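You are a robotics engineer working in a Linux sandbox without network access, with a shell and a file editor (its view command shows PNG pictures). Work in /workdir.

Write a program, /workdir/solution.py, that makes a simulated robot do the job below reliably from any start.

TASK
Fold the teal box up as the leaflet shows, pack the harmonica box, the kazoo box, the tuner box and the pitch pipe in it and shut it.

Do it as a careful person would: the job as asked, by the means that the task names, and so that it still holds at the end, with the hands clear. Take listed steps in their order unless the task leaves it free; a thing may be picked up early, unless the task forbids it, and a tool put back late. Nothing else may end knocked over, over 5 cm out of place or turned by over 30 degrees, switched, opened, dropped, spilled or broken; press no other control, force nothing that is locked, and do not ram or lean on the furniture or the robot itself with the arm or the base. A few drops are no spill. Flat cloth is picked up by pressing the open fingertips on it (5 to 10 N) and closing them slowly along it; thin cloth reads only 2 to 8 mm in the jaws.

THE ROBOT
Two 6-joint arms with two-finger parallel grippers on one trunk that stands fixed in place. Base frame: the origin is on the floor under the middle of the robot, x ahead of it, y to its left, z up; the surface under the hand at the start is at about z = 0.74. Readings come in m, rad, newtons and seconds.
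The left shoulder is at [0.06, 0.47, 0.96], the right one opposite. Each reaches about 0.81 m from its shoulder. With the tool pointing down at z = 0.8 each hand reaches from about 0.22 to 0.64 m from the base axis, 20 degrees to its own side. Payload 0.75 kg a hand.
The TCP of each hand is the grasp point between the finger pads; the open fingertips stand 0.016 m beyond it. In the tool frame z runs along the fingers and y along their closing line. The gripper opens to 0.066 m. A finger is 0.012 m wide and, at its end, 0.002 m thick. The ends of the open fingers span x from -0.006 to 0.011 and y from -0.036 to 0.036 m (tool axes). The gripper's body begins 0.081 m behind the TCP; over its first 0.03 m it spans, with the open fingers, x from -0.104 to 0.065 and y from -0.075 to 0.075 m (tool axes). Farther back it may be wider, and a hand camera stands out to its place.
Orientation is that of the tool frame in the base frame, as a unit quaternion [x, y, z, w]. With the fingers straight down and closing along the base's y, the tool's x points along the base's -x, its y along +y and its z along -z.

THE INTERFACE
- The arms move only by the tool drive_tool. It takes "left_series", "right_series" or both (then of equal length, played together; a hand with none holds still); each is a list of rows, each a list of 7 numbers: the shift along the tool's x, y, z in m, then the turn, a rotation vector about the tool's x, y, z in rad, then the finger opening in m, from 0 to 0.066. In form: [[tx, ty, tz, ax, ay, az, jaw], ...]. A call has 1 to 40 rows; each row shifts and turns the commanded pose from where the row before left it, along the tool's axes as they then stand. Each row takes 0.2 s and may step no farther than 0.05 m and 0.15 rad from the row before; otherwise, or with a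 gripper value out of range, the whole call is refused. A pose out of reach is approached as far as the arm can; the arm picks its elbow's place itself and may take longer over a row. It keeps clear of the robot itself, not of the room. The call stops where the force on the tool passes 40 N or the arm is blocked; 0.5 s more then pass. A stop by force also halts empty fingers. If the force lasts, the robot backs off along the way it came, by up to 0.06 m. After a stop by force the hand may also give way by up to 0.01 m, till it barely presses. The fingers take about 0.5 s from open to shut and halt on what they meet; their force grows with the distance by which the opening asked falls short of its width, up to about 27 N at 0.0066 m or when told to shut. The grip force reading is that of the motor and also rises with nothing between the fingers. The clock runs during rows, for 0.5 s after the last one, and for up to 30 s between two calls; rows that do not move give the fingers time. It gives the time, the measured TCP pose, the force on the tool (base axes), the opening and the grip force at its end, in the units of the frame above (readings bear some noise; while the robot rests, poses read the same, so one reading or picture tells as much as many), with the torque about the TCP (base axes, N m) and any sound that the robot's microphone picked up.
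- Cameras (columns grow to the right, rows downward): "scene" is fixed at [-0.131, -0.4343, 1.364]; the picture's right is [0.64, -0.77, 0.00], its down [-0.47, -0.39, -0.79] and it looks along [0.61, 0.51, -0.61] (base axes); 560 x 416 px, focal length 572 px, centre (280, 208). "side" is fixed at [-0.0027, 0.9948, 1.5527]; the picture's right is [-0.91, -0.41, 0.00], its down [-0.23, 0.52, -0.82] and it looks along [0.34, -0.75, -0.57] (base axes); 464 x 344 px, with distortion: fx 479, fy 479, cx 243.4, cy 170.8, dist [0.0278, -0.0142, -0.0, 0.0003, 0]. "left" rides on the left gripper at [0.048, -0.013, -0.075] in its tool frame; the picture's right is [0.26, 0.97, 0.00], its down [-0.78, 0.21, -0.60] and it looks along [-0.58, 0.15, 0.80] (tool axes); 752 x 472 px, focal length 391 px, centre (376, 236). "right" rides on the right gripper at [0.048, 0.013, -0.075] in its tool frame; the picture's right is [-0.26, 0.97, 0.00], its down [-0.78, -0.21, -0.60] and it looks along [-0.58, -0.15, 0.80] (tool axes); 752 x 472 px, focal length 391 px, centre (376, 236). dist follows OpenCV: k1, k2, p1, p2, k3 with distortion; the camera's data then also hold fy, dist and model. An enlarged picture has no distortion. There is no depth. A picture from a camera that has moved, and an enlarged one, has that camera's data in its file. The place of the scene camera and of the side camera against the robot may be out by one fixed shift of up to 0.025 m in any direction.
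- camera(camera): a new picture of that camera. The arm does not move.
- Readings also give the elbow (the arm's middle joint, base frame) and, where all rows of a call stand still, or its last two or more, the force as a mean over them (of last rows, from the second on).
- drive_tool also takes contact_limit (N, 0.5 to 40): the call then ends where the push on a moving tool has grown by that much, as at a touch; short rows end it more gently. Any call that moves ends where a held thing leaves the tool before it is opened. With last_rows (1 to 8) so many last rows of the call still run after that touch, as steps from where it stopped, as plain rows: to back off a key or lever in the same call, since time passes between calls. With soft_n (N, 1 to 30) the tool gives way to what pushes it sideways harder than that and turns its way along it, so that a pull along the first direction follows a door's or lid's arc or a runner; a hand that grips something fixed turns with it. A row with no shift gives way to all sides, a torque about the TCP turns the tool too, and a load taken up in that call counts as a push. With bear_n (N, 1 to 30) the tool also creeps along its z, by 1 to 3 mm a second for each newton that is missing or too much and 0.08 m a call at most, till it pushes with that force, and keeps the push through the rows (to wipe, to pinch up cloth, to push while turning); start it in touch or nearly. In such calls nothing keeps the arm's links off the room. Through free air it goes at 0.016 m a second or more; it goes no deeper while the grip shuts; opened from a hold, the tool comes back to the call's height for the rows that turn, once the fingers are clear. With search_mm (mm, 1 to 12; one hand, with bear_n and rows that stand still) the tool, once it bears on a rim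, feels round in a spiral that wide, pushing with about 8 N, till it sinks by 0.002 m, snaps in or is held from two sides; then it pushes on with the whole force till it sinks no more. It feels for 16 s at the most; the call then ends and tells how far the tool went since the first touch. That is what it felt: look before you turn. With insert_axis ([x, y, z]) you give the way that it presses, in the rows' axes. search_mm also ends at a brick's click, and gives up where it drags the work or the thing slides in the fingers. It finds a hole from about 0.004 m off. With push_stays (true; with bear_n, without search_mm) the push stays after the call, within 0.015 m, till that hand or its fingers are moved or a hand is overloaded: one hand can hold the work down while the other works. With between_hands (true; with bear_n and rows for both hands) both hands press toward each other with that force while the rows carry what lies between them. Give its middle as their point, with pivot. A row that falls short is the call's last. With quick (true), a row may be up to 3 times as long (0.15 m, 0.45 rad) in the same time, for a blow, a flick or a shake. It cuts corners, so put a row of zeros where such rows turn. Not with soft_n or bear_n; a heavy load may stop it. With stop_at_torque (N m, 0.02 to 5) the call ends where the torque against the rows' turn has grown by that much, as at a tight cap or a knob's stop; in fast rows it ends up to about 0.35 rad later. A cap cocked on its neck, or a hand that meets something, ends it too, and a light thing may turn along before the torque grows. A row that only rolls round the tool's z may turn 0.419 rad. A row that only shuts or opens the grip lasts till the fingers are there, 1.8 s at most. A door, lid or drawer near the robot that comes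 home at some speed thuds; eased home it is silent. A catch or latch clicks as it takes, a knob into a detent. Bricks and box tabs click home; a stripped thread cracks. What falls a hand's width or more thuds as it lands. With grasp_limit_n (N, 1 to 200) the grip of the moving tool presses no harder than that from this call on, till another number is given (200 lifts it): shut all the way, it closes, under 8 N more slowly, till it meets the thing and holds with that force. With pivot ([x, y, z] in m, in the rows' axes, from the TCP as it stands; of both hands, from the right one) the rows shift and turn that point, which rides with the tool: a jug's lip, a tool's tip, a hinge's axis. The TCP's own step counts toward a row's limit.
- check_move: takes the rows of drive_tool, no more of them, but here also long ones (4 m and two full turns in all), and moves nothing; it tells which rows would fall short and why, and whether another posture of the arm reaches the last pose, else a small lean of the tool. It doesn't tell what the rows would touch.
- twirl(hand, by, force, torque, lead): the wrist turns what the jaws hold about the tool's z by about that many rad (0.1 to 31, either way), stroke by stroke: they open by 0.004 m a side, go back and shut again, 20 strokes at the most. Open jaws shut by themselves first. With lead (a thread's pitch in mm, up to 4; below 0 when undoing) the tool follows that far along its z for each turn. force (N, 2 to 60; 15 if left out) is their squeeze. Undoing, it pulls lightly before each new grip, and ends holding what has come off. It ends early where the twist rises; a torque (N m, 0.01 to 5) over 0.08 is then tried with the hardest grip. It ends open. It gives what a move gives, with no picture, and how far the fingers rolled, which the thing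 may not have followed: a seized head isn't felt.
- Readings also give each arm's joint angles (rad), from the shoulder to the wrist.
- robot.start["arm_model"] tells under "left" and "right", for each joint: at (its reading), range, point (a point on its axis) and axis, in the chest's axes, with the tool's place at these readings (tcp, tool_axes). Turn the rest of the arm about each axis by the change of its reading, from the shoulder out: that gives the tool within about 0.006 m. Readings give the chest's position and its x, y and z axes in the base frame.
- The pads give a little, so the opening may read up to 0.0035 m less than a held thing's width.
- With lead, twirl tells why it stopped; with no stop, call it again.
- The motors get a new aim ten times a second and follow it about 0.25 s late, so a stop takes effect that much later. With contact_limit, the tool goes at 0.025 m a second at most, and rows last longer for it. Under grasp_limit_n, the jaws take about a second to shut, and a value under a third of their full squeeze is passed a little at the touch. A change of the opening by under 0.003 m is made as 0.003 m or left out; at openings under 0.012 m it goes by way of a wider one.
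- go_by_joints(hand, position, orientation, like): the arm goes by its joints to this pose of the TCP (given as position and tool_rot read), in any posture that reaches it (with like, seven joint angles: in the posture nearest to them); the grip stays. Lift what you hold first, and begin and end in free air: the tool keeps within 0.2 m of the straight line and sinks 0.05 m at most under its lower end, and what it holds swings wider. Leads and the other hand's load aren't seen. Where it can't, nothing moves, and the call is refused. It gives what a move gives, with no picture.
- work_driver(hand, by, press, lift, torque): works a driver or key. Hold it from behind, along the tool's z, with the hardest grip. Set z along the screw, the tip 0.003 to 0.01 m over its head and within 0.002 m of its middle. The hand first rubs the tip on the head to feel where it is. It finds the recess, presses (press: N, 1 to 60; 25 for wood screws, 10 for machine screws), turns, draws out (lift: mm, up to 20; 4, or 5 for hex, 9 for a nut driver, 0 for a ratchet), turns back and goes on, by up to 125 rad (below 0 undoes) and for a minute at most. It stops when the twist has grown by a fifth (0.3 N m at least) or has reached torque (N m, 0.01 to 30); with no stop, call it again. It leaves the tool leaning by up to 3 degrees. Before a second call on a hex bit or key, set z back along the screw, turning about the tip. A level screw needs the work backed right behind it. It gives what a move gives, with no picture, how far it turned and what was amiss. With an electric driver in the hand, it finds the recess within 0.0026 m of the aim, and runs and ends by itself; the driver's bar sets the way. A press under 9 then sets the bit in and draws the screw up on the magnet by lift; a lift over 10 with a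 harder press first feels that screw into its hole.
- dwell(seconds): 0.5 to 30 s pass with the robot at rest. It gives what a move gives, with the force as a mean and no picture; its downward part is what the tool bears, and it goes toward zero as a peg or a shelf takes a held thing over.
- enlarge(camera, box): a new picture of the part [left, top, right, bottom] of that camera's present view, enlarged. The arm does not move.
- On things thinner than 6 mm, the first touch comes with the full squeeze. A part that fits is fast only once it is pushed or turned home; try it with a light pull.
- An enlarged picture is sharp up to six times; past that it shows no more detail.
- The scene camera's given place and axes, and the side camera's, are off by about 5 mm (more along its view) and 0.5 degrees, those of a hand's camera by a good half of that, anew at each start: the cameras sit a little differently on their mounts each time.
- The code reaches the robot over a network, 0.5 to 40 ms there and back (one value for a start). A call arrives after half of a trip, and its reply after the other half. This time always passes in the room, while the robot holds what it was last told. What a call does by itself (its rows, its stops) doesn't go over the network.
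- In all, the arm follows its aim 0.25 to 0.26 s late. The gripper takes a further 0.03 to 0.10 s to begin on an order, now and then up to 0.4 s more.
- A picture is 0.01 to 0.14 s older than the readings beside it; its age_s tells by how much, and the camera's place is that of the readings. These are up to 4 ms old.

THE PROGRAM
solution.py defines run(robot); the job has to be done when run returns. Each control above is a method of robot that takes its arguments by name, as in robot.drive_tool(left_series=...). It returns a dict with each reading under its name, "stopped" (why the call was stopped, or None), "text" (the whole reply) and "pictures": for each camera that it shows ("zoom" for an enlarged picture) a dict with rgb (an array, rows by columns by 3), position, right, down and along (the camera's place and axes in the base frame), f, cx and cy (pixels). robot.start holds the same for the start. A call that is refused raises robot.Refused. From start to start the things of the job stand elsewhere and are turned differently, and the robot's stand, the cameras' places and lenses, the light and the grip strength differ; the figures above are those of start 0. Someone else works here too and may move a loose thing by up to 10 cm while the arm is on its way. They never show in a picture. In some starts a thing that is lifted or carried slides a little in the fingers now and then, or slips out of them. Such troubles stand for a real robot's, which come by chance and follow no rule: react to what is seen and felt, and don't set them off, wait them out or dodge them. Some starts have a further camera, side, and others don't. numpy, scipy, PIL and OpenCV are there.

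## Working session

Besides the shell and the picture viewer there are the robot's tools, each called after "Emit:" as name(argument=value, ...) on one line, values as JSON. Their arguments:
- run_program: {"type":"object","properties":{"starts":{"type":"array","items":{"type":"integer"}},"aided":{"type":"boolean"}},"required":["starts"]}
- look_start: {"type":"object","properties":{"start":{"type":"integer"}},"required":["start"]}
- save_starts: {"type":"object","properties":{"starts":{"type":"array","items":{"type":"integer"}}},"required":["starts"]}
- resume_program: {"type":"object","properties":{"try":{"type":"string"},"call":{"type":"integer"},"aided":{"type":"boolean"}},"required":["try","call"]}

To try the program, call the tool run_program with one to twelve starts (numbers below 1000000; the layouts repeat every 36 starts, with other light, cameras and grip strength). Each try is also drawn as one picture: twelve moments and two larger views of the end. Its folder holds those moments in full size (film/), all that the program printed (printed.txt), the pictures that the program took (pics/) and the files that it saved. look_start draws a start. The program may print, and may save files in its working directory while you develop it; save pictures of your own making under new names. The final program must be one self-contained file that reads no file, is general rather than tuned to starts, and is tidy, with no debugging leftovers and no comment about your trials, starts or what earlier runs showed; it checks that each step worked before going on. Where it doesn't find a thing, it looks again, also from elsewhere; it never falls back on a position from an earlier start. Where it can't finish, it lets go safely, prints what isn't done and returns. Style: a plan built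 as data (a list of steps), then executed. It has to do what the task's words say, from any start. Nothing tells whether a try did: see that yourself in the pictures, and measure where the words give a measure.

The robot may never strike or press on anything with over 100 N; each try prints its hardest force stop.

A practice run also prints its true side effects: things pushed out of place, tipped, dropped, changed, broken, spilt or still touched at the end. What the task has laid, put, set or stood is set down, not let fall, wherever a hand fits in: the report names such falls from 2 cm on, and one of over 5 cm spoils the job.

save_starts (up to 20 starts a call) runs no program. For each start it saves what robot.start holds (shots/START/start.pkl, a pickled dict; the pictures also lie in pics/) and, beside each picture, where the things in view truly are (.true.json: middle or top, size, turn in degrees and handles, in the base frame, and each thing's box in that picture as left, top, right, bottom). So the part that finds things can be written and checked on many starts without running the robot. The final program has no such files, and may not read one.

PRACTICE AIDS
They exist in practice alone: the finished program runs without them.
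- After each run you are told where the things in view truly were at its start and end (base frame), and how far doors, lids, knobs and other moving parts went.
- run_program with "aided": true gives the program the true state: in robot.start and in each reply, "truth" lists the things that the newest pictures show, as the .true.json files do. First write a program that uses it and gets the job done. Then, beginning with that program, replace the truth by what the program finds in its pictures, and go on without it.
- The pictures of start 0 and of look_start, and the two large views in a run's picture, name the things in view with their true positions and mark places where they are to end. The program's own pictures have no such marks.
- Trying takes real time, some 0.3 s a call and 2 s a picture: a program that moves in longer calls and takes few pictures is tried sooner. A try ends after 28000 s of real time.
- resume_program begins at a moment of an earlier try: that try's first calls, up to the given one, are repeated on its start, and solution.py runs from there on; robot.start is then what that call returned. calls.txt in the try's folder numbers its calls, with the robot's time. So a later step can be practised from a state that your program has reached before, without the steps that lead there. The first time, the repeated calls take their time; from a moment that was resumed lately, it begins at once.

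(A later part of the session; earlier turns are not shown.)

Emit:
run_program(starts=[24,25,60,61,75,39,111,57,59,120,85,89], aided=true)

```text
start 24: the program ran to its end; ended at 1369 s after 1491 calls; force stops 3, the hardest at 44 N; side effects: none; picture: runs/061_start24/film.png
truly, at the start (base frame, m): teal box middle [0.366, 0.084, 0.741], turned -24.0 degrees; harmonica box middle [0.354, -0.264, 0.759], turned -87.0 degrees; teal box inside top [0.366, 0.085, 0.743], turned -24.0 degrees; kazoo box middle [0.426, -0.259, 0.759], turned -84.0 degrees; tuner box middle [0.279, -0.27, 0.759], turned -90.0 degrees; pitch pipe middle [0.503, -0.253, 0.757], turned -86.0 degrees; teal box front wall middle [0.324, -0.008, 0.741], turned to -0.0 degrees (shut 90.0, open 0.0); teal box wall top middle [0.313, -0.033, 0.741], turned to -0.0 degrees (shut 90.0, open 0.0); teal box inner wall middle [0.302, -0.058, 0.741], turned to 0.0 degrees (shut 90.0, open 0.0); teal box right front ear middle [0.434, -0.059, 0.741], turned to -0.0 degrees (shut 90.0, open 0.0); teal box right side middle [0.476, 0.034, 0.741], turned to 0.0 degrees (shut 90.0, open 0.0); teal box left front ear middle [0.214, 0.04, 0.741], turned to -0.0 degrees (shut 90.0, open 0.0); teal box left side middle [0.256, 0.133, 0.741], turned to 0.0 degrees (shut 90.0, open 0.0); teal box back wall middle [0.407, 0.175, 0.741], turned to -0.0 degrees (shut 90.0, open 0.0); teal box right back ear middle [0.517, 0.126, 0.741], turned to 0.0 degrees (shut 90.0, open 0.0); teal box left back ear middle [0.297, 0.224, 0.741], turned to 0.0 degrees (shut 90.0, open 0.0)
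truly, at the end (base frame, m): teal box middle [0.354, 0.086, 0.741], turned -20.0 degrees; harmonica box middle [0.407, 0.076, 0.754], turned -110.0 degrees; teal box inside top [0.354, 0.088, 0.743], turned -20.0 degrees; kazoo box middle [0.364, 0.086, 0.754], turned -110.0 degrees; tuner box middle [0.324, 0.14, 0.754], turned -110.0 degrees; pitch pipe middle [0.299, 0.073, 0.752], turned -42.0 degrees; goods board middle [0.394, -0.261, 0.744], turned -86.0 degrees; recorder foot joint middle [0.326, 0.542, 0.762], turned -91.0 degrees; recorder middle joint middle [0.265, 0.617, 0.76], turned -91.0 degrees; recorder rest middle [0.297, 0.618, 0.746], turned -91.0 degrees; recorder head joint middle [0.327, 0.659, 0.763], turned -91.0 degrees; teal box wall top middle [0.328, 0.017, 0.789], turned to 93.3 degrees (shut 90.0, open 0.0); teal box left back ear middle [0.314, 0.179, 0.766], turned to 89.4 degrees (shut 90.0, open 0.0); teal box right front ear middle [0.391, -0.006, 0.766], turned to 89.6 degrees (shut 90.0, open 0.0); teal box front wall middle [0.327, 0.014, 0.766], turned to 89.4 degrees (shut 90.0, open 0.0); teal box inner wall middle [0.329, 0.021, 0.766], turned to 85.8 degrees (shut 90.0, open 0.0)
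truly, parts that move: teal box front wall turns from 90 (shut) to 0 (open) degrees: -0 at the start, -4.5 to 93.7 on the way, 89.4 at the end; teal box wall top turns from 90 (shut) to 0 (open) degrees: -0 at the start, -0.1 to 98.2 on the way, 93.3 at the end; teal box inner wall turns from 90 (shut) to 0 (open) degrees: 0 at the start, 0 to 105.8 on the way, 85.8 at the end; teal box right front ear turns from 90 (shut) to 0 (open) degrees: -0 at the start, -20.4 to 145.2 on the way, 89.6 at the end; teal box right side turns from 90 (shut) to 0 (open) degrees: 0 at the start, 0 to 146.7 on the way, 89.7 at the end; teal box left front ear turns from 90 (shut) to 0 (open) degrees: -0 at the start, -21 to 147.8 on the way, 89.6 at the end; teal box left side turns from 90 (shut) to 0 (open) degrees: 0 at the start, 0 to 147 on the way, 89.7 at the end; teal box back wall turns from 90 (shut) to 0 (open) degrees: -0 at the start, -1.2 to 90.5 on the way, 87.5 at the end

start 25: the program ran to its end; ended at 1416 s after 1488 calls; force stops 2, the hardest at 40 N; side effects: none; picture: runs/061_start25/film.png
truly, at the start (base frame, m): teal box middle [0.462, 0.084, 0.741], turned 10.0 degrees; harmonica box middle [0.497, -0.256, 0.759], turned -101.0 degrees; teal box inside top [0.462, 0.086, 0.743], turned 10.0 degrees; kazoo box middle [0.569, -0.268, 0.759], turned -98.0 degrees; tuner box middle [0.423, -0.244, 0.759], turned -104.0 degrees; pitch pipe middle [0.645, -0.281, 0.757], turned -100.0 degrees; teal box left side middle [0.343, 0.064, 0.741], turned to 0.0 degrees (shut 90.0, open 0.0); teal box left back ear middle [0.327, 0.163, 0.741], turned to 0.0 degrees (shut 90.0, open 0.0); teal box left front ear middle [0.361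, -0.037, 0.741], turned to -0.0 degrees (shut 90.0, open 0.0); teal box back wall middle [0.446, 0.183, 0.741], turned to -0.0 degrees (shut 90.0, open 0.0); goods board middle [0.537, -0.263, 0.744], turned -100.0 degrees; teal box left lid wing middle [0.32, 0.262, 0.741], turned to 0.0 degrees (shut 90.0, open 0.0); teal box front wall middle [0.479, -0.015, 0.741], turned to -0.0 degrees (shut 90.0, open 0.0); teal box wall top middle [0.484, -0.042, 0.741], turned to -0.0 degrees (shut 90.0, open 0.0); teal box lid middle [0.43, 0.278, 0.741], turned to 0.0 degrees (shut 90.0, open 0.0); teal box inner wall middle [0.488, -0.069, 0.741], turned to 0.0 degrees (shut 90.0, open 0.0)
truly, at the end (base frame, m): teal box middle [0.358, 0.087, 0.741], turned -21.0 degrees; harmonica box middle [0.407, 0.073, 0.754], turned -109.0 degrees; teal box inside top [0.358, 0.088, 0.743], turned -21.0 degrees; kazoo box middle [0.363, 0.086, 0.754], turned -110.0 degrees; tuner box middle [0.327, 0.138, 0.754], turned -110.0 degrees; pitch pipe middle [0.302, 0.071, 0.752], turned -47.0 degrees; recorder foot joint middle [0.43, 0.548, 0.763], turned -91.0 degrees; goods board middle [0.537, -0.263, 0.744], turned -100.0 degrees; recorder middle joint middle [0.369, 0.624, 0.76], turned -91.0 degrees; teal box left back ear middle [0.318, 0.18, 0.766], turned to 89.6 degrees (shut 90.0, open 0.0); teal box wall top middle [0.332, 0.018, 0.789], turned to 91.7 degrees (shut 90.0, open 0.0); teal box right front ear middle [0.395, -0.006, 0.766], turned to 89.6 degrees (shut 90.0, open 0.0); recorder rest middle [0.402, 0.624, 0.746], turned -91.0 degrees; teal box front wall middle [0.331, 0.015, 0.766], turned to 89.4 degrees (shut 90.0, open 0.0); teal box inner wall middle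 [0.333, 0.021, 0.766], turned to 87.5 degrees (shut 90.0, open 0.0); teal box lid flap middle [0.335, 0.025, 0.763], turned to 87.3 degrees (shut 90.0, open 0.0)
truly, parts that move: teal box left side turns from 90 (shut) to 0 (open) degrees: 0 at the start, 0 to 146.2 on the way, 89.5 at the end; teal box left back ear turns from 90 (shut) to 0 (open) degrees: 0 at the start, -19.6 to 169.8 on the way, 89.6 at the end; teal box left front ear turns from 90 (shut) to 0 (open) degrees: -0 at the start, -19.4 to 146.5 on the way, 89.6 at the end; teal box back wall turns from 90 (shut) to 0 (open) degrees: -0 at the start, -1.1 to 90.5 on the way, 89.8 at the end; teal box left lid wing turns from 90 (shut) to 0 (open) degrees: 0 at the start, 0 to 166.2 on the way, 92.9 at the end; teal box front wall turns from 90 (shut) to 0 (open) degrees: -0 at the start, -3.7 to 92.5 on the way, 89.4 at the end; teal box wall top turns from 90 (shut) to 0 (open) degrees: -0 at the start, -0.2 to 94.8 on the way, 91.7 at the end; teal box lid turns from 90 (shut) to 0 (open) degrees: 0 at the start, -0.4 to 92.8 on the way, 92.8 at the end

start 60: the program ran to its end; ended at 1393 s after 1501 calls; force stops 1, the hardest at 42 N; side effects: none; picture: runs/061_start60/film.png
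truly, at the start (base frame, m): teal box middle [0.366, 0.084, 0.741], turned -24.0 degrees; harmonica box middle [0.354, -0.264, 0.759], turned -87.0 degrees; teal box inside top [0.366, 0.085, 0.743], turned -24.0 degrees; kazoo box middle [0.426, -0.259, 0.759], turned -84.0 degrees; tuner box middle [0.279, -0.27, 0.759], turned -90.0 degrees; pitch pipe middle [0.503, -0.253, 0.757], turned -86.0 degrees; teal box front wall middle [0.324, -0.008, 0.741], turned to -0.0 degrees (shut 90.0, open 0.0); teal box wall top middle [0.313, -0.033, 0.741], turned to -0.0 degrees (shut 90.0, open 0.0); teal box left front ear middle [0.214, 0.04, 0.741], turned to -0.0 degrees (shut 90.0, open 0.0); teal box inner wall middle [0.302, -0.058, 0.741], turned to 0.0 degrees (shut 90.0, open 0.0); teal box left side middle [0.256, 0.133, 0.741], turned to 0.0 degrees (shut 90.0, open 0.0); goods board middle [0.394, -0.261, 0.744], turned -86.0 degrees; teal box right front ear middle [0.434, -0.059, 0.741], turned to -0.0 degrees (shut 90.0, open 0.0); teal box right side middle [0.476, 0.034, 0.741], turned to 0.0 degrees (shut 90.0, open 0.0); teal box back wall middle [0.407, 0.175, 0.741], turned to -0.0 degrees (shut 90.0, open 0.0); teal box left back ear middle [0.297, 0.224, 0.741], turned to 0.0 degrees (shut 90.0, open 0.0)
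truly, at the end (base frame, m): teal box middle [0.352, 0.085, 0.741], turned -20.0 degrees; harmonica box middle [0.403, 0.069, 0.754], turned -110.0 degrees; teal box inside top [0.352, 0.086, 0.743], turned -20.0 degrees; kazoo box middle [0.359, 0.088, 0.754], turned -110.0 degrees; tuner box middle [0.318, 0.134, 0.754], turned -110.0 degrees; pitch pipe middle [0.296, 0.068, 0.752], turned -41.0 degrees; goods board middle [0.394, -0.261, 0.744], turned -86.0 degrees; recorder foot joint middle [0.325, 0.54, 0.763], turned -91.0 degrees; recorder middle joint middle [0.264, 0.615, 0.76], turned -91.0 degrees; recorder rest middle [0.296, 0.616, 0.746], turned -91.0 degrees; recorder head joint middle [0.328, 0.657, 0.763], turned -91.0 degrees; teal box wall top middle [0.327, 0.015, 0.789], turned to 91.7 degrees (shut 90.0, open 0.0); teal box left back ear middle [0.311, 0.177, 0.766], turned to 89.6 degrees (shut 90.0, open 0.0); teal box right front ear middle [0.39, -0.007, 0.766], turned to 89.6 degrees (shut 90.0, open 0.0); teal box front wall middle [0.326, 0.012, 0.766], turned to 89.4 degrees (shut 90.0, open 0.0); teal box inner wall middle [0.328, 0.019, 0.766], turned to 87.4 degrees (shut 90.0, open 0.0)
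truly, parts that move: teal box front wall turns from 90 (shut) to 0 (open) degrees: -0 at the start, -4.5 to 92 on the way, 89.4 at the end; teal box wall top turns from 90 (shut) to 0 (open) degrees: -0 at the start, -0 to 97.3 on the way, 91.7 at the end; teal box left front ear turns from 90 (shut) to 0 (open) degrees: -0 at the start, -27.8 to 148.1 on the way, 89.6 at the end; teal box inner wall turns from 90 (shut) to 0 (open) degrees: 0 at the start, -1.3 to 110.2 on the way, 87.4 at the end; teal box left side turns from 90 (shut) to 0 (open) degrees: 0 at the start, 0 to 149.5 on the way, 89.5 at the end; teal box right front ear turns from 90 (shut) to 0 (open) degrees: -0 at the start, -23.4 to 145.7 on the way, 89.6 at the end; teal box right side turns from 90 (shut) to 0 (open) degrees: 0 at the start, 0 to 147.5 on the way, 89.4 at the end; teal box back wall turns from 90 (shut) to 0 (open) degrees: -0 at the start, -1 to 90.5 on the way, 90 at the end

start 61: the program ran to its end; ended at 1429 s after 1564 calls; force stops 3, the hardest at 40 N; side effects: none; picture: runs/061_start61/film.png
truly, at the start (base frame, m): teal box middle [0.462, 0.084, 0.741], turned 10.0 degrees; harmonica box middle [0.497, -0.256, 0.759], turned -101.0 degrees; teal box inside top [0.462, 0.086, 0.743], turned 10.0 degrees; kazoo box middle [0.569, -0.268, 0.759], turned -98.0 degrees; tuner box middle [0.423, -0.243, 0.759], turned -104.0 degrees; pitch pipe middle [0.645, -0.281, 0.757], turned -100.0 degrees; teal box left side middle [0.343, 0.064, 0.741], turned to 0.0 degrees (shut 90.0, open 0.0); teal box left front ear middle [0.361, -0.037, 0.741], turned to -0.0 degrees (shut 90.0, open 0.0); goods board middle [0.537, -0.262,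 0.744], turned -100.0 degrees; teal box left back ear middle [0.327, 0.163, 0.741], turned to 0.0 degrees (shut 90.0, open 0.0); teal box front wall middle [0.479, -0.015, 0.741], turned to -0.0 degrees (shut 90.0, open 0.0); teal box wall top middle [0.484, -0.042, 0.741], turned to -0.0 degrees (shut 90.0, open 0.0); teal box inner wall middle [0.488, -0.069, 0.741], turned to 0.0 degrees (shut 90.0, open 0.0); teal box back wall middle [0.446, 0.184, 0.741], turned to -0.0 degrees (shut 90.0, open 0.0); teal box left lid wing middle [0.32, 0.262, 0.741], turned to 0.0 degrees (shut 90.0, open 0.0); teal box right side middle [0.581, 0.104, 0.741], turned to 0.0 degrees (shut 90.0, open 0.0)
truly, at the end (base frame, m): teal box middle [0.354, 0.083, 0.741], turned -21.0 degrees; harmonica box middle [0.404, 0.068, 0.754], turned -109.0 degrees; teal box inside top [0.355, 0.085, 0.743], turned -21.0 degrees; kazoo box middle [0.363, 0.086, 0.754], turned -110.0 degrees; tuner box middle [0.322, 0.133, 0.754], turned -111.0 degrees; pitch pipe middle [0.298, 0.069, 0.752], turned -47.0 degrees; recorder foot joint middle [0.431, 0.547, 0.762], turned -91.0 degrees; goods board middle [0.537, -0.262, 0.744], turned -100.0 degrees; recorder middle joint middle [0.369, 0.623, 0.76], turned -91.0 degrees; teal box wall top middle [0.328, 0.015, 0.789], turned to 93.1 degrees (shut 90.0, open 0.0); teal box right front ear middle [0.391, -0.009, 0.766], turned to 89.6 degrees (shut 90.0, open 0.0); teal box left back ear middle [0.315, 0.177, 0.766], turned to 89.5 degrees (shut 90.0, open 0.0); recorder rest middle [0.402, 0.623, 0.746], turned -91.0 degrees; teal box front wall middle [0.327, 0.012, 0.766], turned to 89.4 degrees (shut 90.0, open 0.0); teal box inner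 wall middle [0.33, 0.018, 0.766], turned to 86.0 degrees (shut 90.0, open 0.0); teal box lid flap middle [0.331, 0.022, 0.763], turned to 85.6 degrees (shut 90.0, open 0.0)
truly, parts that move: teal box left side turns from 90 (shut) to 0 (open) degrees: 0 at the start, 0 to 143.2 on the way, 89.6 at the end; teal box left front ear turns from 90 (shut) to 0 (open) degrees: -0 at the start, -15.4 to 146.7 on the way, 89.6 at the end; teal box left back ear turns from 90 (shut) to 0 (open) degrees: 0 at the start, -15.7 to 170.7 on the way, 89.5 at the end; teal box front wall turns from 90 (shut) to 0 (open) degrees: -0 at the start, -3.3 to 92.6 on the way, 89.4 at the end; teal box wall top turns from 90 (shut) to 0 (open) degrees: -0 at the start, -0.1 to 97.5 on the way, 93.1 at the end; teal box inner wall turns from 90 (shut) to 0 (open) degrees: 0 at the start, 0 to 109.9 on the way, 86 at the end; teal box back wall turns from 90 (shut) to 0 (open) degrees: -0 at the start, -1.1 to 90.5 on the way, 88.4 at the end; teal box left lid wing turns from 90 (shut) to 0 (open) degrees: 0 at the start, 0 to 166.7 on the way, 91 at the end

start 75: the program ran to its end; ended at 1447 s after 1552 calls; force stops 2, the hardest at 40 N; side effects: none; picture: runs/061_start75/film.png
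truly, at the start (base frame, m): teal box middle [0.475, 0.159, 0.741], turned -38.0 degrees; harmonica box middle [0.507, -0.142, 0.759], turned -87.0 degrees; teal box inside top [0.476, 0.161, 0.743], turned -38.0 degrees; kazoo box middle [0.58, -0.136, 0.759], turned -84.0 degrees; tuner box middle [0.432, -0.149, 0.759], turned -90.0 degrees; pitch pipe middle [0.656, -0.129, 0.757], turned -85.0 degrees; teal box left front ear middle [0.317, 0.151, 0.741], turned to -0.0 degrees (shut 90.0, open 0.0); goods board middle [0.547, -0.139, 0.744], turned -85.0 degrees; teal box left side middle [0.379, 0.233, 0.741], turned to 0.0 degrees (shut 90.0, open 0.0); teal box front wall middle [0.413, 0.079, 0.741], turned to -0.0 degrees (shut 90.0, open 0.0); teal box wall top middle [0.397, 0.058, 0.741], turned to -0.0 degrees (shut 90.0, open 0.0); teal box inner wall middle [0.38, 0.036, 0.741], turned to -0.0 degrees (shut 90.0, open 0.0); teal box left back ear middle [0.44, 0.312, 0.741], turned to 0.0 degrees (shut 90.0, open 0.0); teal box right front ear middle [0.508, 0.005, 0.741], turned to -0.0 degrees (shut 90.0, open 0.0); teal box back wall middle [0.536, 0.239, 0.741], turned to -0.0 degrees (shut 90.0, open 0.0); teal box right side middle [0.57, 0.086, 0.741], turned to 0.0 degrees (shut 90.0, open 0.0)
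truly, at the end (base frame, m): teal box middle [0.352, 0.08, 0.741], turned -19.0 degrees; harmonica box middle [0.403, 0.064, 0.754], turned -109.0 degrees; teal box inside top [0.353, 0.081, 0.743], turned -19.0 degrees; kazoo box middle [0.36, 0.081, 0.754], turned -109.0 degrees; tuner box middle [0.318, 0.125, 0.754], turned -109.0 degrees; pitch pipe middle [0.297, 0.06, 0.752], turned 34.0 degrees; recorder foot joint middle [0.43, 0.58, 0.762], turned -90.0 degrees; teal box wall top middle [0.328, 0.01, 0.789], turned to 92.6 degrees (shut 90.0, open 0.0); teal box right front ear middle [0.392, -0.012, 0.766], turned to 89.6 degrees (shut 90.0, open 0.0); teal box left back ear middle [0.311, 0.172, 0.766], turned to 89.6 degrees (shut 90.0, open 0.0); recorder middle joint middle [0.367, 0.655, 0.76], turned -90.0 degrees; teal box front wall middle [0.327, 0.007, 0.766], turned to 89.4 degrees (shut 90.0, open 0.0); goods board middle [0.547, -0.139, 0.744], turned -85.0 degrees; teal box inner wall middle [0.329, 0.014, 0.766], turned to 86.5 degrees (shut 90.0, open 0.0); teal box lid flap middle [0.33, 0.017, 0.763], turned to 87.1 degrees (shut 90.0, open 0.0); recorder rest middle [0.4, 0.655, 0.746], turned -90.0 degrees
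truly, parts that move: teal box left front ear turns from 90 (shut) to 0 (open) degrees: -0 at the start, -32 to 145.2 on the way, 89.6 at the end; teal box left side turns from 90 (shut) to 0 (open) degrees: 0 at the start, 0 to 150.7 on the way, 89.5 at the end; teal box front wall turns from 90 (shut) to 0 (open) degrees: -0 at the start, -3.2 to 92.3 on the way, 89.4 at the end; teal box wall top turns from 90 (shut) to 0 (open) degrees: -0 at the start, -0.1 to 97.4 on the way, 92.6 at the end; teal box inner wall turns from 90 (shut) to 0 (open) degrees: -0 at the start, -0.3 to 110.5 on the way, 86.5 at the end; teal box left back ear turns from 90 (shut) to 0 (open) degrees: 0 at the start, -32.2 to 170.1 on the way, 89.6 at the end; teal box right front ear turns from 90 (shut) to 0 (open) degrees: -0 at the start, -14.7 to 146.1 on the way, 89.6 at the end; teal box back wall turns from 90 (shut) to 0 (open) degrees: -0 at the start, -1 to 90.5 on the way, 89.7 at the end

start 39: the program ran to its end; ended at 1453 s after 1526 calls; force stops 5, the hardest at 50 N; side effects: none; picture: runs/061_start39/film.png
truly, at the start (base frame, m): teal box middle [0.475, 0.16, 0.741], turned -37.0 degrees; harmonica box middle [0.507, -0.142, 0.759], turned -87.0 degrees; teal box inside top [0.476, 0.161, 0.743], turned -37.0 degrees; kazoo box middle [0.58, -0.136, 0.759], turned -84.0 degrees; tuner box middle [0.432, -0.149, 0.759], turned -90.0 degrees; pitch pipe middle [0.656, -0.129, 0.757], turned -85.0 degrees; goods board middle [0.547, -0.139, 0.744], turned -85.0 degrees; teal box left side middle [0.379, 0.233, 0.741], turned to 0.0 degrees (shut 90.0, open 0.0); teal box left front ear middle [0.317, 0.152, 0.741], turned to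 -0.0 degrees (shut 90.0, open 0.0); teal box front wall middle [0.413, 0.08, 0.741], turned to -0.0 degrees (shut 90.0, open 0.0); teal box wall top middle [0.397, 0.058, 0.741], turned to -0.0 degrees (shut 90.0, open 0.0); teal box left back ear middle [0.44, 0.312, 0.741], turned to 0.0 degrees (shut 90.0, open 0.0); teal box inner wall middle [0.38, 0.037, 0.741], turned to -0.0 degrees (shut 90.0, open 0.0); teal box back wall middle [0.536, 0.239, 0.741], turned to -0.0 degrees (shut 90.0, open 0.0); teal box right front ear middle [0.508, 0.005, 0.741], turned to -0.0 degrees (shut 90.0, open 0.0); teal box right side middle [0.57, 0.086, 0.741], turned to 0.0 degrees (shut 90.0, open 0.0)
truly, at the end (base frame, m): teal box middle [0.353, 0.084, 0.741], turned -20.0 degrees; teal box inside top [0.353, 0.086, 0.743], turned -20.0 degrees; recorder foot joint middle [0.429, 0.58, 0.762], turned -90.0 degrees; teal box wall top middle [0.327, 0.015, 0.789], turned to 92.8 degrees (shut 90.0, open 0.0); teal box right front ear middle [0.39, -0.008, 0.766], turned to 89.6 degrees (shut 90.0, open 0.0); teal box left back ear middle [0.313, 0.177, 0.766], turned to 89.5 degrees (shut 90.0, open 0.0); recorder middle joint middle [0.367, 0.655, 0.76], turned -90.0 degrees; teal box front wall middle [0.326, 0.012, 0.766], turned to 89.4 degrees (shut 90.0, open 0.0); goods board middle [0.547, -0.139, 0.744], turned -85.0 degrees; teal box inner wall middle [0.328, 0.019, 0.766], turned to 86.3 degrees (shut 90.0, open 0.0); teal box lid flap middle [0.33, 0.022, 0.763], turned to 86.8 degrees (shut 90.0, open 0.0); recorder rest middle [0.4, 0.655, 0.746], turned -90.0 degrees; teal box back wall middle [0.38, 0.156, 0.766], turned to 89.4 degrees (shut 90.0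, open 0.0); teal box left front ear middle [0.264, 0.039, 0.766], turned to 89.6 degrees (shut 90.0, open 0.0); recorder head joint middle [0.429, 0.697, 0.763], turned -90.0 degrees; teal box left lid wing middle [0.268, 0.119, 0.768], turned to 92.0 degrees (shut 90.0, open 0.0)
truly, parts that move: teal box left side turns from 90 (shut) to 0 (open) degrees: 0 at the start, 0 to 145.7 on the way, 89.5 at the end; teal box left front ear turns from 90 (shut) to 0 (open) degrees: -0 at the start, -18.5 to 146.3 on the way, 89.6 at the end; teal box front wall turns from 90 (shut) to 0 (open) degrees: -0 at the start, -4 to 91.9 on the way, 89.4 at the end; teal box wall top turns from 90 (shut) to 0 (open) degrees: -0 at the start, -0 to 97.3 on the way, 92.8 at the end; teal box left back ear turns from 90 (shut) to 0 (open) degrees: 0 at the start, -18.6 to 171.6 on the way, 89.5 at the end; teal box inner wall turns from 90 (shut) to 0 (open) degrees: -0 at the start, -1.1 to 110.9 on the way, 86.3 at the end; teal box back wall turns from 90 (shut) to 0 (open) degrees: -0 at the start, -1 to 90.5 on the way, 89.4 at the end; teal box right front ear turns from 90 (shut) to 0 (open) degrees: -0 at the start, -18.3 to 145.1 on the way, 89.6 at the end

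start 111: the program ran to its end; ended at 1510 s after 1642 calls; force stops 1, the hardest at 40 N; side effects: none; picture: runs/061_start111/film.png
truly, at the start (base frame, m): teal box middle [0.475, 0.16, 0.741], turned -37.0 degrees; harmonica box middle [0.507, -0.142, 0.759], turned -87.0 degrees; teal box inside top [0.476, 0.161, 0.743], turned -37.0 degrees; kazoo box middle [0.58, -0.136, 0.759], turned -84.0 degrees; tuner box middle [0.432, -0.149, 0.759], turned -90.0 degrees; pitch pipe middle [0.656, -0.129, 0.757], turned -85.0 degrees; teal box left front ear middle [0.317, 0.152, 0.741], turned to -0.0 degrees (shut 90.0, open 0.0); teal box wall top middle [0.397, 0.058, 0.741], turned to -0.0 degrees (shut 90.0, open 0.0); teal box front wall middle [0.413, 0.08, 0.741], turned to -0.0 degrees (shut 90.0, open 0.0); teal box inner wall middle [0.38, 0.037, 0.741], turned to -0.0 degrees (shut 90.0, open 0.0); teal box left side middle [0.379, 0.233, 0.741], turned to 0.0 degrees (shut 90.0, open 0.0); teal box right front ear middle [0.508, 0.005, 0.741], turned to -0.0 degrees (shut 90.0, open 0.0); goods board middle [0.547, -0.139, 0.744], turned -85.0 degrees; teal box left back ear middle [0.44, 0.312, 0.741], turned to 0.0 degrees (shut 90.0, open 0.0); teal box back wall middle [0.536, 0.239, 0.741], turned to -0.0 degrees (shut 90.0, open 0.0); teal box right side middle [0.57, 0.086, 0.741], turned to 0.0 degrees (shut 90.0, open 0.0)
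truly, at the end (base frame, m): teal box middle [0.351, 0.082, 0.741], turned -20.0 degrees; harmonica box middle [0.402, 0.065, 0.754], turned -109.0 degrees; teal box inside top [0.352, 0.083, 0.743], turned -20.0 degrees; kazoo box middle [0.36, 0.084, 0.754], turned -110.0 degrees; tuner box middle [0.318, 0.13, 0.754], turned -109.0 degrees; pitch pipe middle [0.295, 0.062, 0.752], turned 25.0 degrees; recorder foot joint middle [0.429, 0.58, 0.762], turned -90.0 degrees; teal box wall top middle [0.326, 0.012, 0.789], turned to 92.6 degrees (shut 90.0, open 0.0); teal box right front ear middle [0.39, -0.01, 0.766], turned to 89.6 degrees (shut 90.0, open 0.0); teal box left back ear middle [0.311, 0.174, 0.766], turned to 89.5 degrees (shut 90.0, open 0.0); recorder middle joint middle [0.367, 0.655, 0.76], turned -90.0 degrees; teal box front wall middle [0.325, 0.009, 0.766], turned to 89.4 degrees (shut 90.0, open 0.0); goods board middle [0.546, -0.138, 0.744], turned -85.0 degrees; teal box inner wall middle [0.328, 0.016, 0.766], turned to 86.5 degrees (shut 90.0, open 0.0); teal box lid flap middle [0.329, 0.02, 0.763], turned to 86.1 degrees (shut 90.0, open 0.0); recorder rest middle [0.4, 0.655, 0.746], turned -90.0 degrees
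truly, parts that move: teal box left front ear turns from 90 (shut) to 0 (open) degrees: -0 at the start, -23.8 to 147.8 on the way, 89.6 at the end; teal box wall top turns from 90 (shut) to 0 (open) degrees: -0 at the start, -0 to 97.3 on the way, 92.6 at the end; teal box front wall turns from 90 (shut) to 0 (open) degrees: -0 at the start, -3.7 to 92 on the way, 89.4 at the end; teal box inner wall turns from 90 (shut) to 0 (open) degrees: -0 at the start, -0.2 to 110.3 on the way, 86.5 at the end; teal box left side turns from 90 (shut) to 0 (open) degrees: 0 at the start, 0 to 148.1 on the way, 89.6 at the end; teal box right front ear turns from 90 (shut) to 0 (open) degrees: -0 at the start, -19.5 to 145.9 on the way, 89.6 at the end; teal box left back ear turns from 90 (shut) to 0 (open) degrees: 0 at the start, -23.9 to 171.9 on the way, 89.5 at the end; teal box back wall turns from 90 (shut) to 0 (open) degrees: -0 at the start, -1 to 90.5 on the way, 88.8 at the end

start 57: the program ran to its end; ended at 1462 s after 1558 calls; force stops 1, the hardest at 40 N; side effects: none; picture: runs/061_start57/film.png
truly, at the start (base frame, m): teal box middle [0.471, 0.172, 0.741], turned -5.0 degrees; harmonica box middle [0.504, -0.186, 0.759], turned 82.0 degrees; teal box inside top [0.471, 0.174, 0.743], turned -5.0 degrees; kazoo box middle [0.432, -0.178, 0.759], turned 85.0 degrees; tuner box middle [0.579, -0.194, 0.759], turned 79.0 degrees; pitch pipe middle [0.355, -0.169, 0.757], turned 84.0 degrees; teal box left front ear middle [0.342, 0.08, 0.741], turned to -0.0 degrees (shut 90.0, open 0.0); teal box left side middle [0.35, 0.182, 0.741], turned to 0.0 degrees (shut 90.0, open 0.0); teal box front wall middle [0.462,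 0.072, 0.741], turned to -0.0 degrees (shut 90.0, open 0.0); teal box wall top middle [0.46, 0.044, 0.741], turned to -0.0 degrees (shut 90.0, open 0.0); teal box inner wall middle [0.458, 0.018, 0.741], turned to -0.0 degrees (shut 90.0, open 0.0); teal box left back ear middle [0.359, 0.282, 0.741], turned to 0.0 degrees (shut 90.0, open 0.0); teal box back wall middle [0.479, 0.273, 0.741], turned to -0.0 degrees (shut 90.0, open 0.0); teal box right front ear middle [0.582, 0.06, 0.741], turned to -0.0 degrees (shut 90.0, open 0.0); goods board middle [0.465, -0.181, 0.744], turned 84.0 degrees; teal box right side middle [0.591, 0.162, 0.741], turned to 0.0 degrees (shut 90.0, open 0.0)
truly, at the end (base frame, m): teal box middle [0.371, 0.084, 0.741], turned -20.0 degrees; harmonica box middle [0.423, 0.071, 0.754], turned 71.0 degrees; teal box inside top [0.371, 0.086, 0.743], turned -20.0 degrees; kazoo box middle [0.378, 0.083, 0.754], turned 71.0 degrees; tuner box middle [0.338, 0.135, 0.754], turned 70.0 degrees; pitch pipe middle [0.316, 0.069, 0.752], turned 108.0 degrees; goods board middle [0.465, -0.181, 0.744], turned 84.0 degrees; recorder foot joint middle [0.38, 0.58, 0.762], turned -90.0 degrees; recorder middle joint middle [0.317, 0.655, 0.76], turned -90.0 degrees; teal box wall top middle [0.346, 0.015, 0.79], turned to 88.4 degrees (shut 90.0, open 0.0); teal box right front ear middle [0.409, -0.008, 0.766], turned to 89.6 degrees (shut 90.0, open 0.0); teal box front wall middle [0.344, 0.012, 0.766], turned to 89.4 degrees (shut 90.0, open 0.0); recorder rest middle [0.35, 0.655, 0.746], turned -90.0 degrees; teal box inner wall middle [0.347, 0.018, 0.766], turned to 90.7 degrees (shut 90.0, open 0.0); teal box lid flap middle [0.348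, 0.022, 0.763], turned to 87.5 degrees (shut 90.0, open 0.0); recorder head joint middle [0.38, 0.697, 0.763], turned -90.0 degrees
truly, parts that move: teal box left front ear turns from 90 (shut) to 0 (open) degrees: -0 at the start, -22.9 to 146.8 on the way, 89.6 at the end; teal box left side turns from 90 (shut) to 0 (open) degrees: 0 at the start, 0 to 147.8 on the way, 89.5 at the end; teal box front wall turns from 90 (shut) to 0 (open) degrees: -0 at the start, -3.7 to 93.6 on the way, 89.4 at the end; teal box wall top turns from 90 (shut) to 0 (open) degrees: -0 at the start, -0.1 to 90.1 on the way, 88.4 at the end; teal box inner wall turns from 90 (shut) to 0 (open) degrees: -0 at the start, -0.1 to 123.1 on the way, 90.7 at the end; teal box left back ear turns from 90 (shut) to 0 (open) degrees: 0 at the start, -23 to 172 on the way, 89.6 at the end; teal box back wall turns from 90 (shut) to 0 (open) degrees: -0 at the start, -1.9 to 90.5 on the way, 90 at the end; teal box right front ear turns from 90 (shut) to 0 (open) degrees: -0 at the start, -23.2 to 144.1 on the way, 89.6 at the end

start 59: the program ran to its end; ended at 1540 s after 1697 calls; force stops 2, the hardest at 40 N; side effects: none; picture: runs/061_start59/film.png
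truly, at the start (base frame, m): teal box middle [0.51, 0.172, 0.741], turned 0.0 degrees; harmonica box middle [0.488, -0.124, 0.759], turned -96.0 degrees; teal box inside top [0.51, 0.173, 0.743], turned 0.0 degrees; kazoo box middle [0.561, -0.13, 0.759], turned -93.0 degrees; tuner box middle [0.414, -0.117, 0.759], turned -99.0 degrees; pitch pipe middle [0.638, -0.136, 0.757], turned -95.0 degrees; teal box left side middle [0.39, 0.172, 0.741], turned to 0.0 degrees (shut 90.0, open 0.0); teal box left back ear middle [0.39, 0.272, 0.741], turned to 0.0 degrees (shut 90.0, open 0.0); teal box left front ear middle [0.39, 0.069, 0.741], turned to -0.0 degrees (shut 90.0, open 0.0); teal box back wall middle [0.51, 0.272, 0.741], turned to -0.0 degrees (shut 90.0, open 0.0); teal box front wall middle [0.51, 0.071, 0.741], turned to -0.0 degrees (shut 90.0, open 0.0); goods board middle [0.528, -0.127, 0.744], turned -95.0 degrees; teal box wall top middle [0.51, 0.043, 0.741], turned to -0.0 degrees (shut 90.0, open 0.0); teal box left lid wing middle [0.4, 0.371, 0.741], turned to 0.0 degrees (shut 90.0, open 0.0); teal box inner wall middle [0.51, 0.016, 0.741], turned to 0.0 degrees (shut 90.0, open 0.0); teal box lid middle [0.51, 0.368, 0.741], turned to 0.0 degrees (shut 90.0, open 0.0)
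truly, at the end (base frame, m): teal box middle [0.381, 0.088, 0.741], turned -21.0 degrees; harmonica box middle [0.431, 0.073, 0.754], turned -109.0 degrees; teal box inside top [0.382, 0.09, 0.743], turned -21.0 degrees; kazoo box middle [0.387, 0.085, 0.754], turned -109.0 degrees; pitch pipe middle [0.326, 0.072, 0.752], turned -20.0 degrees; teal box left back ear middle [0.342, 0.182, 0.766], turned to 89.6 degrees (shut 90.0, open 0.0); goods board middle [0.529, -0.127, 0.744], turned -95.0 degrees; teal box wall top middle [0.355, 0.019, 0.79], turned to 90.5 degrees (shut 90.0, open 0.0); teal box right front ear middle [0.418, -0.004, 0.766], turned to 89.6 degrees (shut 90.0, open 0.0); teal box front wall middle [0.354, 0.016, 0.766], turned to 89.4 degrees (shut 90.0, open 0.0); teal box inner wall middle [0.356, 0.023, 0.766], turned to 88.7 degrees (shut 90.0, open 0.0); teal box lid flap middle [0.357, 0.026, 0.763], turned to 87.2 degrees (shut 90.0, open 0.0); teal box back wall middle [0.408, 0.16, 0.766], turned to 89.8 degrees (shut 90.0, open 0.0); teal box left front ear middle [0.292, 0.044, 0.766], turned to 89.6 degrees (shut 90.0, open 0.0); recorder foot joint middle [0.43, 0.68, 0.762], turned -90.0 degrees; teal box left lid wing middle [0.296, 0.124, 0.768], turned to 89.6 degrees (shut 90.0, open 0.0)
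truly, parts that move: teal box left side turns from 90 (shut) to 0 (open) degrees: 0 at the start, 0 to 146.7 on the way, 89.5 at the end; teal box left back ear turns from 90 (shut) to 0 (open) degrees: 0 at the start, -20.3 to 167.9 on the way, 89.6 at the end; teal box left front ear turns from 90 (shut) to 0 (open) degrees: -0 at the start, -20.1 to 145.3 on the way, 89.6 at the end; teal box back wall turns from 90 (shut) to 0 (open) degrees: -0 at the start, -1.4 to 90.5 on the way, 89.8 at the end; teal box front wall turns from 90 (shut) to 0 (open) degrees: -0 at the start, -2.9 to 91.4 on the way, 89.4 at the end; teal box wall top turns from 90 (shut) to 0 (open) degrees: -0 at the start, -0.1 to 92.3 on the way, 90.5 at the end; teal box left lid wing turns from 90 (shut) to 0 (open) degrees: 0 at the start, 0 to 165.7 on the way, 89.6 at the end; teal box inner wall turns from 90 (shut) to 0 (open) degrees: 0 at the start, 0 to 124.1 on the way, 88.7 at the end

start 120: the program ran to its end; ended at 1365 s after 1475 calls; force stops 2, the hardest at 40 N; side effects: none; picture: runs/061_start120/film.png
truly, at the start (base frame, m): teal box middle [0.378, 0.239, 0.741], turned -8.0 degrees; harmonica box middle [0.461, -0.059, 0.759], turned -179.0 degrees; teal box inside top [0.378, 0.241, 0.743], turned -8.0 degrees; kazoo box middle [0.464, -0.132, 0.759], turned -176.0 degrees; tuner box middle [0.458, 0.016, 0.759], turned 178.0 degrees; pitch pipe middle [0.468, -0.209, 0.757], turned -177.0 degrees; teal box front wall middle [0.364, 0.139, 0.741], turned to -0.0 degrees (shut 90.0, open 0.0); teal box wall top middle [0.36, 0.112, 0.741], turned to -0.0 degrees (shut 90.0, open 0.0); goods board middle [0.463, -0.099,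 0.744], turned -177.0 degrees; teal box inner wall middle [0.357, 0.086, 0.741], turned to -0.0 degrees (shut 90.0, open 0.0); teal box right front ear middle [0.483, 0.121, 0.741], turned to -0.0 degrees (shut 90.0, open 0.0); teal box right side middle [0.498, 0.222, 0.741], turned to 0.0 degrees (shut 90.0, open 0.0); teal box left front ear middle [0.245, 0.155, 0.741], turned to -0.0 degrees (shut 90.0, open 0.0); teal box left side middle [0.259, 0.256, 0.741], turned to 0.0 degrees (shut 90.0, open 0.0); teal box back wall middle [0.392, 0.339, 0.741], turned to -0.0 degrees (shut 90.0, open 0.0); teal box right back ear middle [0.512, 0.321, 0.741], turned to 0.0 degrees (shut 90.0, open 0.0)
truly, at the end (base frame, m): teal box middle [0.329, 0.179, 0.741], turned -15.0 degrees; harmonica box middle [0.38, 0.172, 0.754], turned -104.0 degrees; teal box inside top [0.329, 0.181, 0.743], turned -15.0 degrees; kazoo box middle [0.339, 0.177, 0.754], turned -105.0 degrees; tuner box middle [0.292, 0.22, 0.754], turned -104.0 degrees; pitch pipe middle [0.278, 0.157, 0.752], turned -135.0 degrees; teal box left back ear middle [0.28, 0.268, 0.766], turned to 89.5 degrees (shut 90.0, open 0.0); teal box back wall middle [0.348, 0.254, 0.766], turned to 89.1 degrees (shut 90.0, open 0.0); goods board middle [0.463, -0.099, 0.744], turned -177.0 degrees; teal box lid middle [0.33, 0.185, 0.786], turned to 93.5 degrees (shut 90.0, open 0.0); teal box left lid wing middle [0.241, 0.206, 0.768], turned to 90.3 degrees (shut 90.0, open 0.0); teal box right back ear middle [0.415, 0.233, 0.766], turned to 89.5 degrees (shut 90.0, open 0.0); teal box left side middle [0.235, 0.204, 0.766], turned to 89.5 degrees (shut 90.0, open 0.0); recorder foot joint middle [0.28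, 0.68, 0.762], turned -90.0 degrees; teal box right lid wing middle [0.417, 0.16, 0.768], turned to 94.7 degrees (shut 90.0, open 0.0); teal box right side middle [0.422, 0.155, 0.766], turned to 89.5 degrees (shut 90.0, open 0.0)
truly, parts that move: teal box front wall turns from 90 (shut) to 0 (open) degrees: -0 at the start, -3.9 to 92.4 on the way, 89.4 at the end; teal box wall top turns from 90 (shut) to 0 (open) degrees: -0 at the start, -0.1 to 97.2 on the way, 92.9 at the end; teal box inner wall turns from 90 (shut) to 0 (open) degrees: -0 at the start, -1.3 to 110.6 on the way, 86.3 at the end; teal box right front ear turns from 90 (shut) to 0 (open) degrees: -0 at the start, -29 to 145.3 on the way, 89.6 at the end; teal box right side turns from 90 (shut) to 0 (open) degrees: 0 at the start, 0 to 148.7 on the way, 89.5 at the end; teal box left front ear turns from 90 (shut) to 0 (open) degrees: -0 at the start, -21 to 148.2 on the way, 89.6 at the end; teal box left side turns from 90 (shut) to 0 (open) degrees: 0 at the start, 0 to 147.1 on the way, 89.5 at the end; teal box back wall turns from 90 (shut) to 0 (open) degrees: -0 at the start, -1 to 90.5 on the way, 89.1 at the end

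start 85: the program ran to its end; ended at 1377 s after 1526 calls; force stops 4, the hardest at 43 N; side effects: none; picture: runs/061_start85/film.png
truly, at the start (base frame, m): teal box middle [0.501, 0.277, 0.741], turned 28.0 degrees; harmonica box middle [0.498, -0.054, 0.759], turned 106.0 degrees; teal box inside top [0.5, 0.279, 0.743], turned 28.0 degrees; kazoo box middle [0.428, -0.076, 0.759], turned 109.0 degrees; tuner box middle [0.57, -0.032, 0.759], turned 103.0 degrees; pitch pipe middle [0.355, -0.099, 0.757], turned 107.0 degrees; goods board middle [0.46, -0.066, 0.744], turned 107.0 degrees; teal box left back ear middle [0.347, 0.308, 0.741], turned to 0.0 degrees (shut 90.0, open 0.0); teal box left front ear middle [0.443, 0.13, 0.741], turned to -0.0 degrees (shut 90.0, open 0.0); teal box left side middle [0.395, 0.22, 0.741], turned to 0.0 degrees (shut 90.0, open 0.0); teal box left lid wing middle [0.309, 0.4, 0.741], turned to 0.0 degrees (shut 90.0, open 0.0); teal box back wall middle [0.453, 0.366, 0.741], turned to -0.0 degrees (shut 90.0, open 0.0); teal box lid middle [0.407, 0.45, 0.741], turned to 0.0 degrees (shut 90.0, open 0.0); teal box front wall middle [0.549, 0.189, 0.741], turned to -0.0 degrees (shut 90.0, open 0.0); teal box inner wall middle [0.574, 0.141, 0.741], turned to -0.0 degrees (shut 90.0, open 0.0); teal box wall top middle [0.562, 0.164, 0.741], turned to -0.0 degrees (shut 90.0, open 0.0)
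truly, at the end (base frame, m): teal box middle [0.35, 0.102, 0.741], turned -20.0 degrees; harmonica box middle [0.401, 0.087, 0.754], turned 70.0 degrees; teal box inside top [0.351, 0.104, 0.743], turned -20.0 degrees; kazoo box middle [0.363, 0.101, 0.754], turned 70.0 degrees; tuner box middle [0.319, 0.149, 0.754], turned 78.0 degrees; pitch pipe middle [0.296, 0.088, 0.752], turned 125.0 degrees; teal box left back ear middle [0.311, 0.195, 0.766], turned to 89.5 degrees (shut 90.0, open 0.0); goods board middle [0.459, -0.066, 0.744], turned 107.0 degrees; teal box back wall middle [0.377, 0.174, 0.766], turned to 89.0 degrees (shut 90.0, open 0.0); teal box right front ear middle [0.388, 0.01, 0.766], turned to 89.6 degrees (shut 90.0, open 0.0); teal box wall top middle [0.325, 0.033, 0.789], turned to 92.6 degrees (shut 90.0, open 0.0); teal box front wall middle [0.323, 0.03, 0.766], turned to 89.4 degrees (shut 90.0, open 0.0); recorder foot joint middle [0.379, 0.68, 0.762], turned -90.0 degrees; teal box left lid wing middle [0.265, 0.138, 0.768], turned to 90.5 degrees (shut 90.0, open 0.0); teal box inner wall middle [0.326, 0.037, 0.766], turned to 86.6 degrees (shut 90.0, open 0.0); teal box left side middle [0.26, 0.136, 0.766], turned to 89.5 degrees (shut 90.0, open 0.0)
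truly, parts that move: teal box left back ear turns from 90 (shut) to 0 (open) degrees: 0 at the start, -16.4 to 172 on the way, 89.5 at the end; teal box left front ear turns from 90 (shut) to 0 (open) degrees: -0 at the start, -16 to 145.9 on the way, 89.6 at the end; teal box left side turns from 90 (shut) to 0 (open) degrees: 0 at the start, 0 to 142 on the way, 89.5 at the end; teal box left lid wing turns from 90 (shut) to 0 (open) degrees: 0 at the start, 0 to 164.5 on the way, 90.5 at the end; teal box back wall turns from 90 (shut) to 0 (open) degrees: -0 at the start, -1.1 to 90.5 on the way, 89 at the end; teal box lid turns from 90 (shut) to 0 (open) degrees: 0 at the start, -0.7 to 93.6 on the way, 93.6 at the end; teal box front wall turns from 90 (shut) to 0 (open) degrees: -0 at the start, -3.2 to 92.8 on the way, 89.4 at the end; teal box inner wall turns from 90 (shut) to 0 (open) degrees: -0 at the start, -0.2 to 108.2 on the way, 86.6 at the end

start 89: the program ran to its end; ended at 1402 s after 1494 calls; force stops 3, the hardest at 42 N; side effects: none; picture: runs/061_start89/film.png
truly, at the start (base frame, m): teal box middle [0.37, 0.276, 0.741], turned -1.0 degrees; harmonica box middle [0.385, -0.05, 0.759], turned -116.0 degrees; teal box inside top [0.37, 0.278, 0.743], turned -1.0 degrees; kazoo box middle [0.452, -0.08, 0.759], turned -113.0 degrees; tuner box middle [0.317, -0.019, 0.759], turned -119.0 degrees; pitch pipe middle [0.522, -0.111, 0.757], turned -114.0 degrees; goods board middle [0.422, -0.066, 0.744], turned -114.0 degrees; teal box back wall middle [0.371, 0.377, 0.741], turned to -0.0 degrees (shut 90.0, open 0.0); teal box right back ear middle [0.492, 0.375, 0.741], turned to 0.0 degrees (shut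 90.0, open 0.0); teal box right side middle [0.491, 0.275, 0.741], turned to 0.0 degrees (shut 90.0, open 0.0); teal box lid middle [0.372, 0.472, 0.741], turned to 0.0 degrees (shut 90.0, open 0.0); teal box inner wall middle [0.369, 0.121, 0.741], turned to 0.0 degrees (shut 90.0, open 0.0); teal box right lid wing middle [0.482, 0.474, 0.741], turned to 0.0 degrees (shut 90.0, open 0.0); teal box left back ear middle [0.251, 0.378, 0.741], turned to 0.0 degrees (shut 90.0, open 0.0); teal box front wall middle [0.369, 0.175, 0.741], turned to -0.0 degrees (shut 90.0, open 0.0); teal box left side middle [0.249, 0.277, 0.741], turned to 0.0 degrees (shut 90.0, open 0.0)
truly, at the end (base frame, m): teal box middle [0.367, 0.129, 0.741], turned -20.0 degrees; harmonica box middle [0.417, 0.115, 0.754], turned -110.0 degrees; teal box inside top [0.368, 0.131, 0.743], turned -20.0 degrees; kazoo box middle [0.376, 0.132, 0.754], turned -110.0 degrees; tuner box middle [0.334, 0.175, 0.754], turned -110.0 degrees; pitch pipe middle [0.311, 0.114, 0.752], turned -81.0 degrees; teal box left back ear middle [0.326, 0.222, 0.766], turned to 89.6 degrees (shut 90.0, open 0.0); goods board middle [0.421, -0.067, 0.744], turned -114.0 degrees; teal box back wall middle [0.393, 0.202, 0.766], turned to 90.0 degrees (shut 90.0, open 0.0); teal box left lid wing middle [0.282, 0.163, 0.768], turned to 90.8 degrees (shut 90.0, open 0.0); teal box left side middle [0.276, 0.162, 0.766], turned to 89.5 degrees (shut 90.0, open 0.0); teal box lid middle [0.369, 0.134, 0.786], turned to 92.7 degrees (shut 90.0, open 0.0); teal box right back ear middle [0.457, 0.175, 0.766], turned to 89.6 degrees (shut 90.0, open 0.0); teal box wall top middle [0.342, 0.06, 0.789], turned to 91.8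 degrees (shut 90.0, open 0.0); teal box right front ear middle [0.406, 0.038, 0.766], turned to 89.6 degrees (shut 90.0, open 0.0); teal box front wall middle [0.341, 0.057, 0.766], turned to 89.4 degrees (shut 90.0, open 0.0)
truly, parts that move: teal box back wall turns from 90 (shut) to 0 (open) degrees: -0 at the start, -1.1 to 90.5 on the way, 90 at the end; teal box right back ear turns from 90 (shut) to 0 (open) degrees: 0 at the start, -18.2 to 170.5 on the way, 89.6 at the end; teal box right side turns from 90 (shut) to 0 (open) degrees: 0 at the start, 0 to 145.9 on the way, 89.4 at the end; teal box lid turns from 90 (shut) to 0 (open) degrees: 0 at the start, -0.5 to 92.7 on the way, 92.7 at the end; teal box inner wall turns from 90 (shut) to 0 (open) degrees: 0 at the start, -1.2 to 108.2 on the way, 87.3 at the end; teal box right lid wing turns from 90 (shut) to 0 (open) degrees: 0 at the start, 0 to 166.1 on the way, 94.8 at the end; teal box left back ear turns from 90 (shut) to 0 (open) degrees: 0 at the start, -28.1 to 170.3 on the way, 89.6 at the end; teal box front wall turns from 90 (shut) to 0 (open) degrees: -0 at the start, -4.5 to 92.4 on the way, 89.4 at the end
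```

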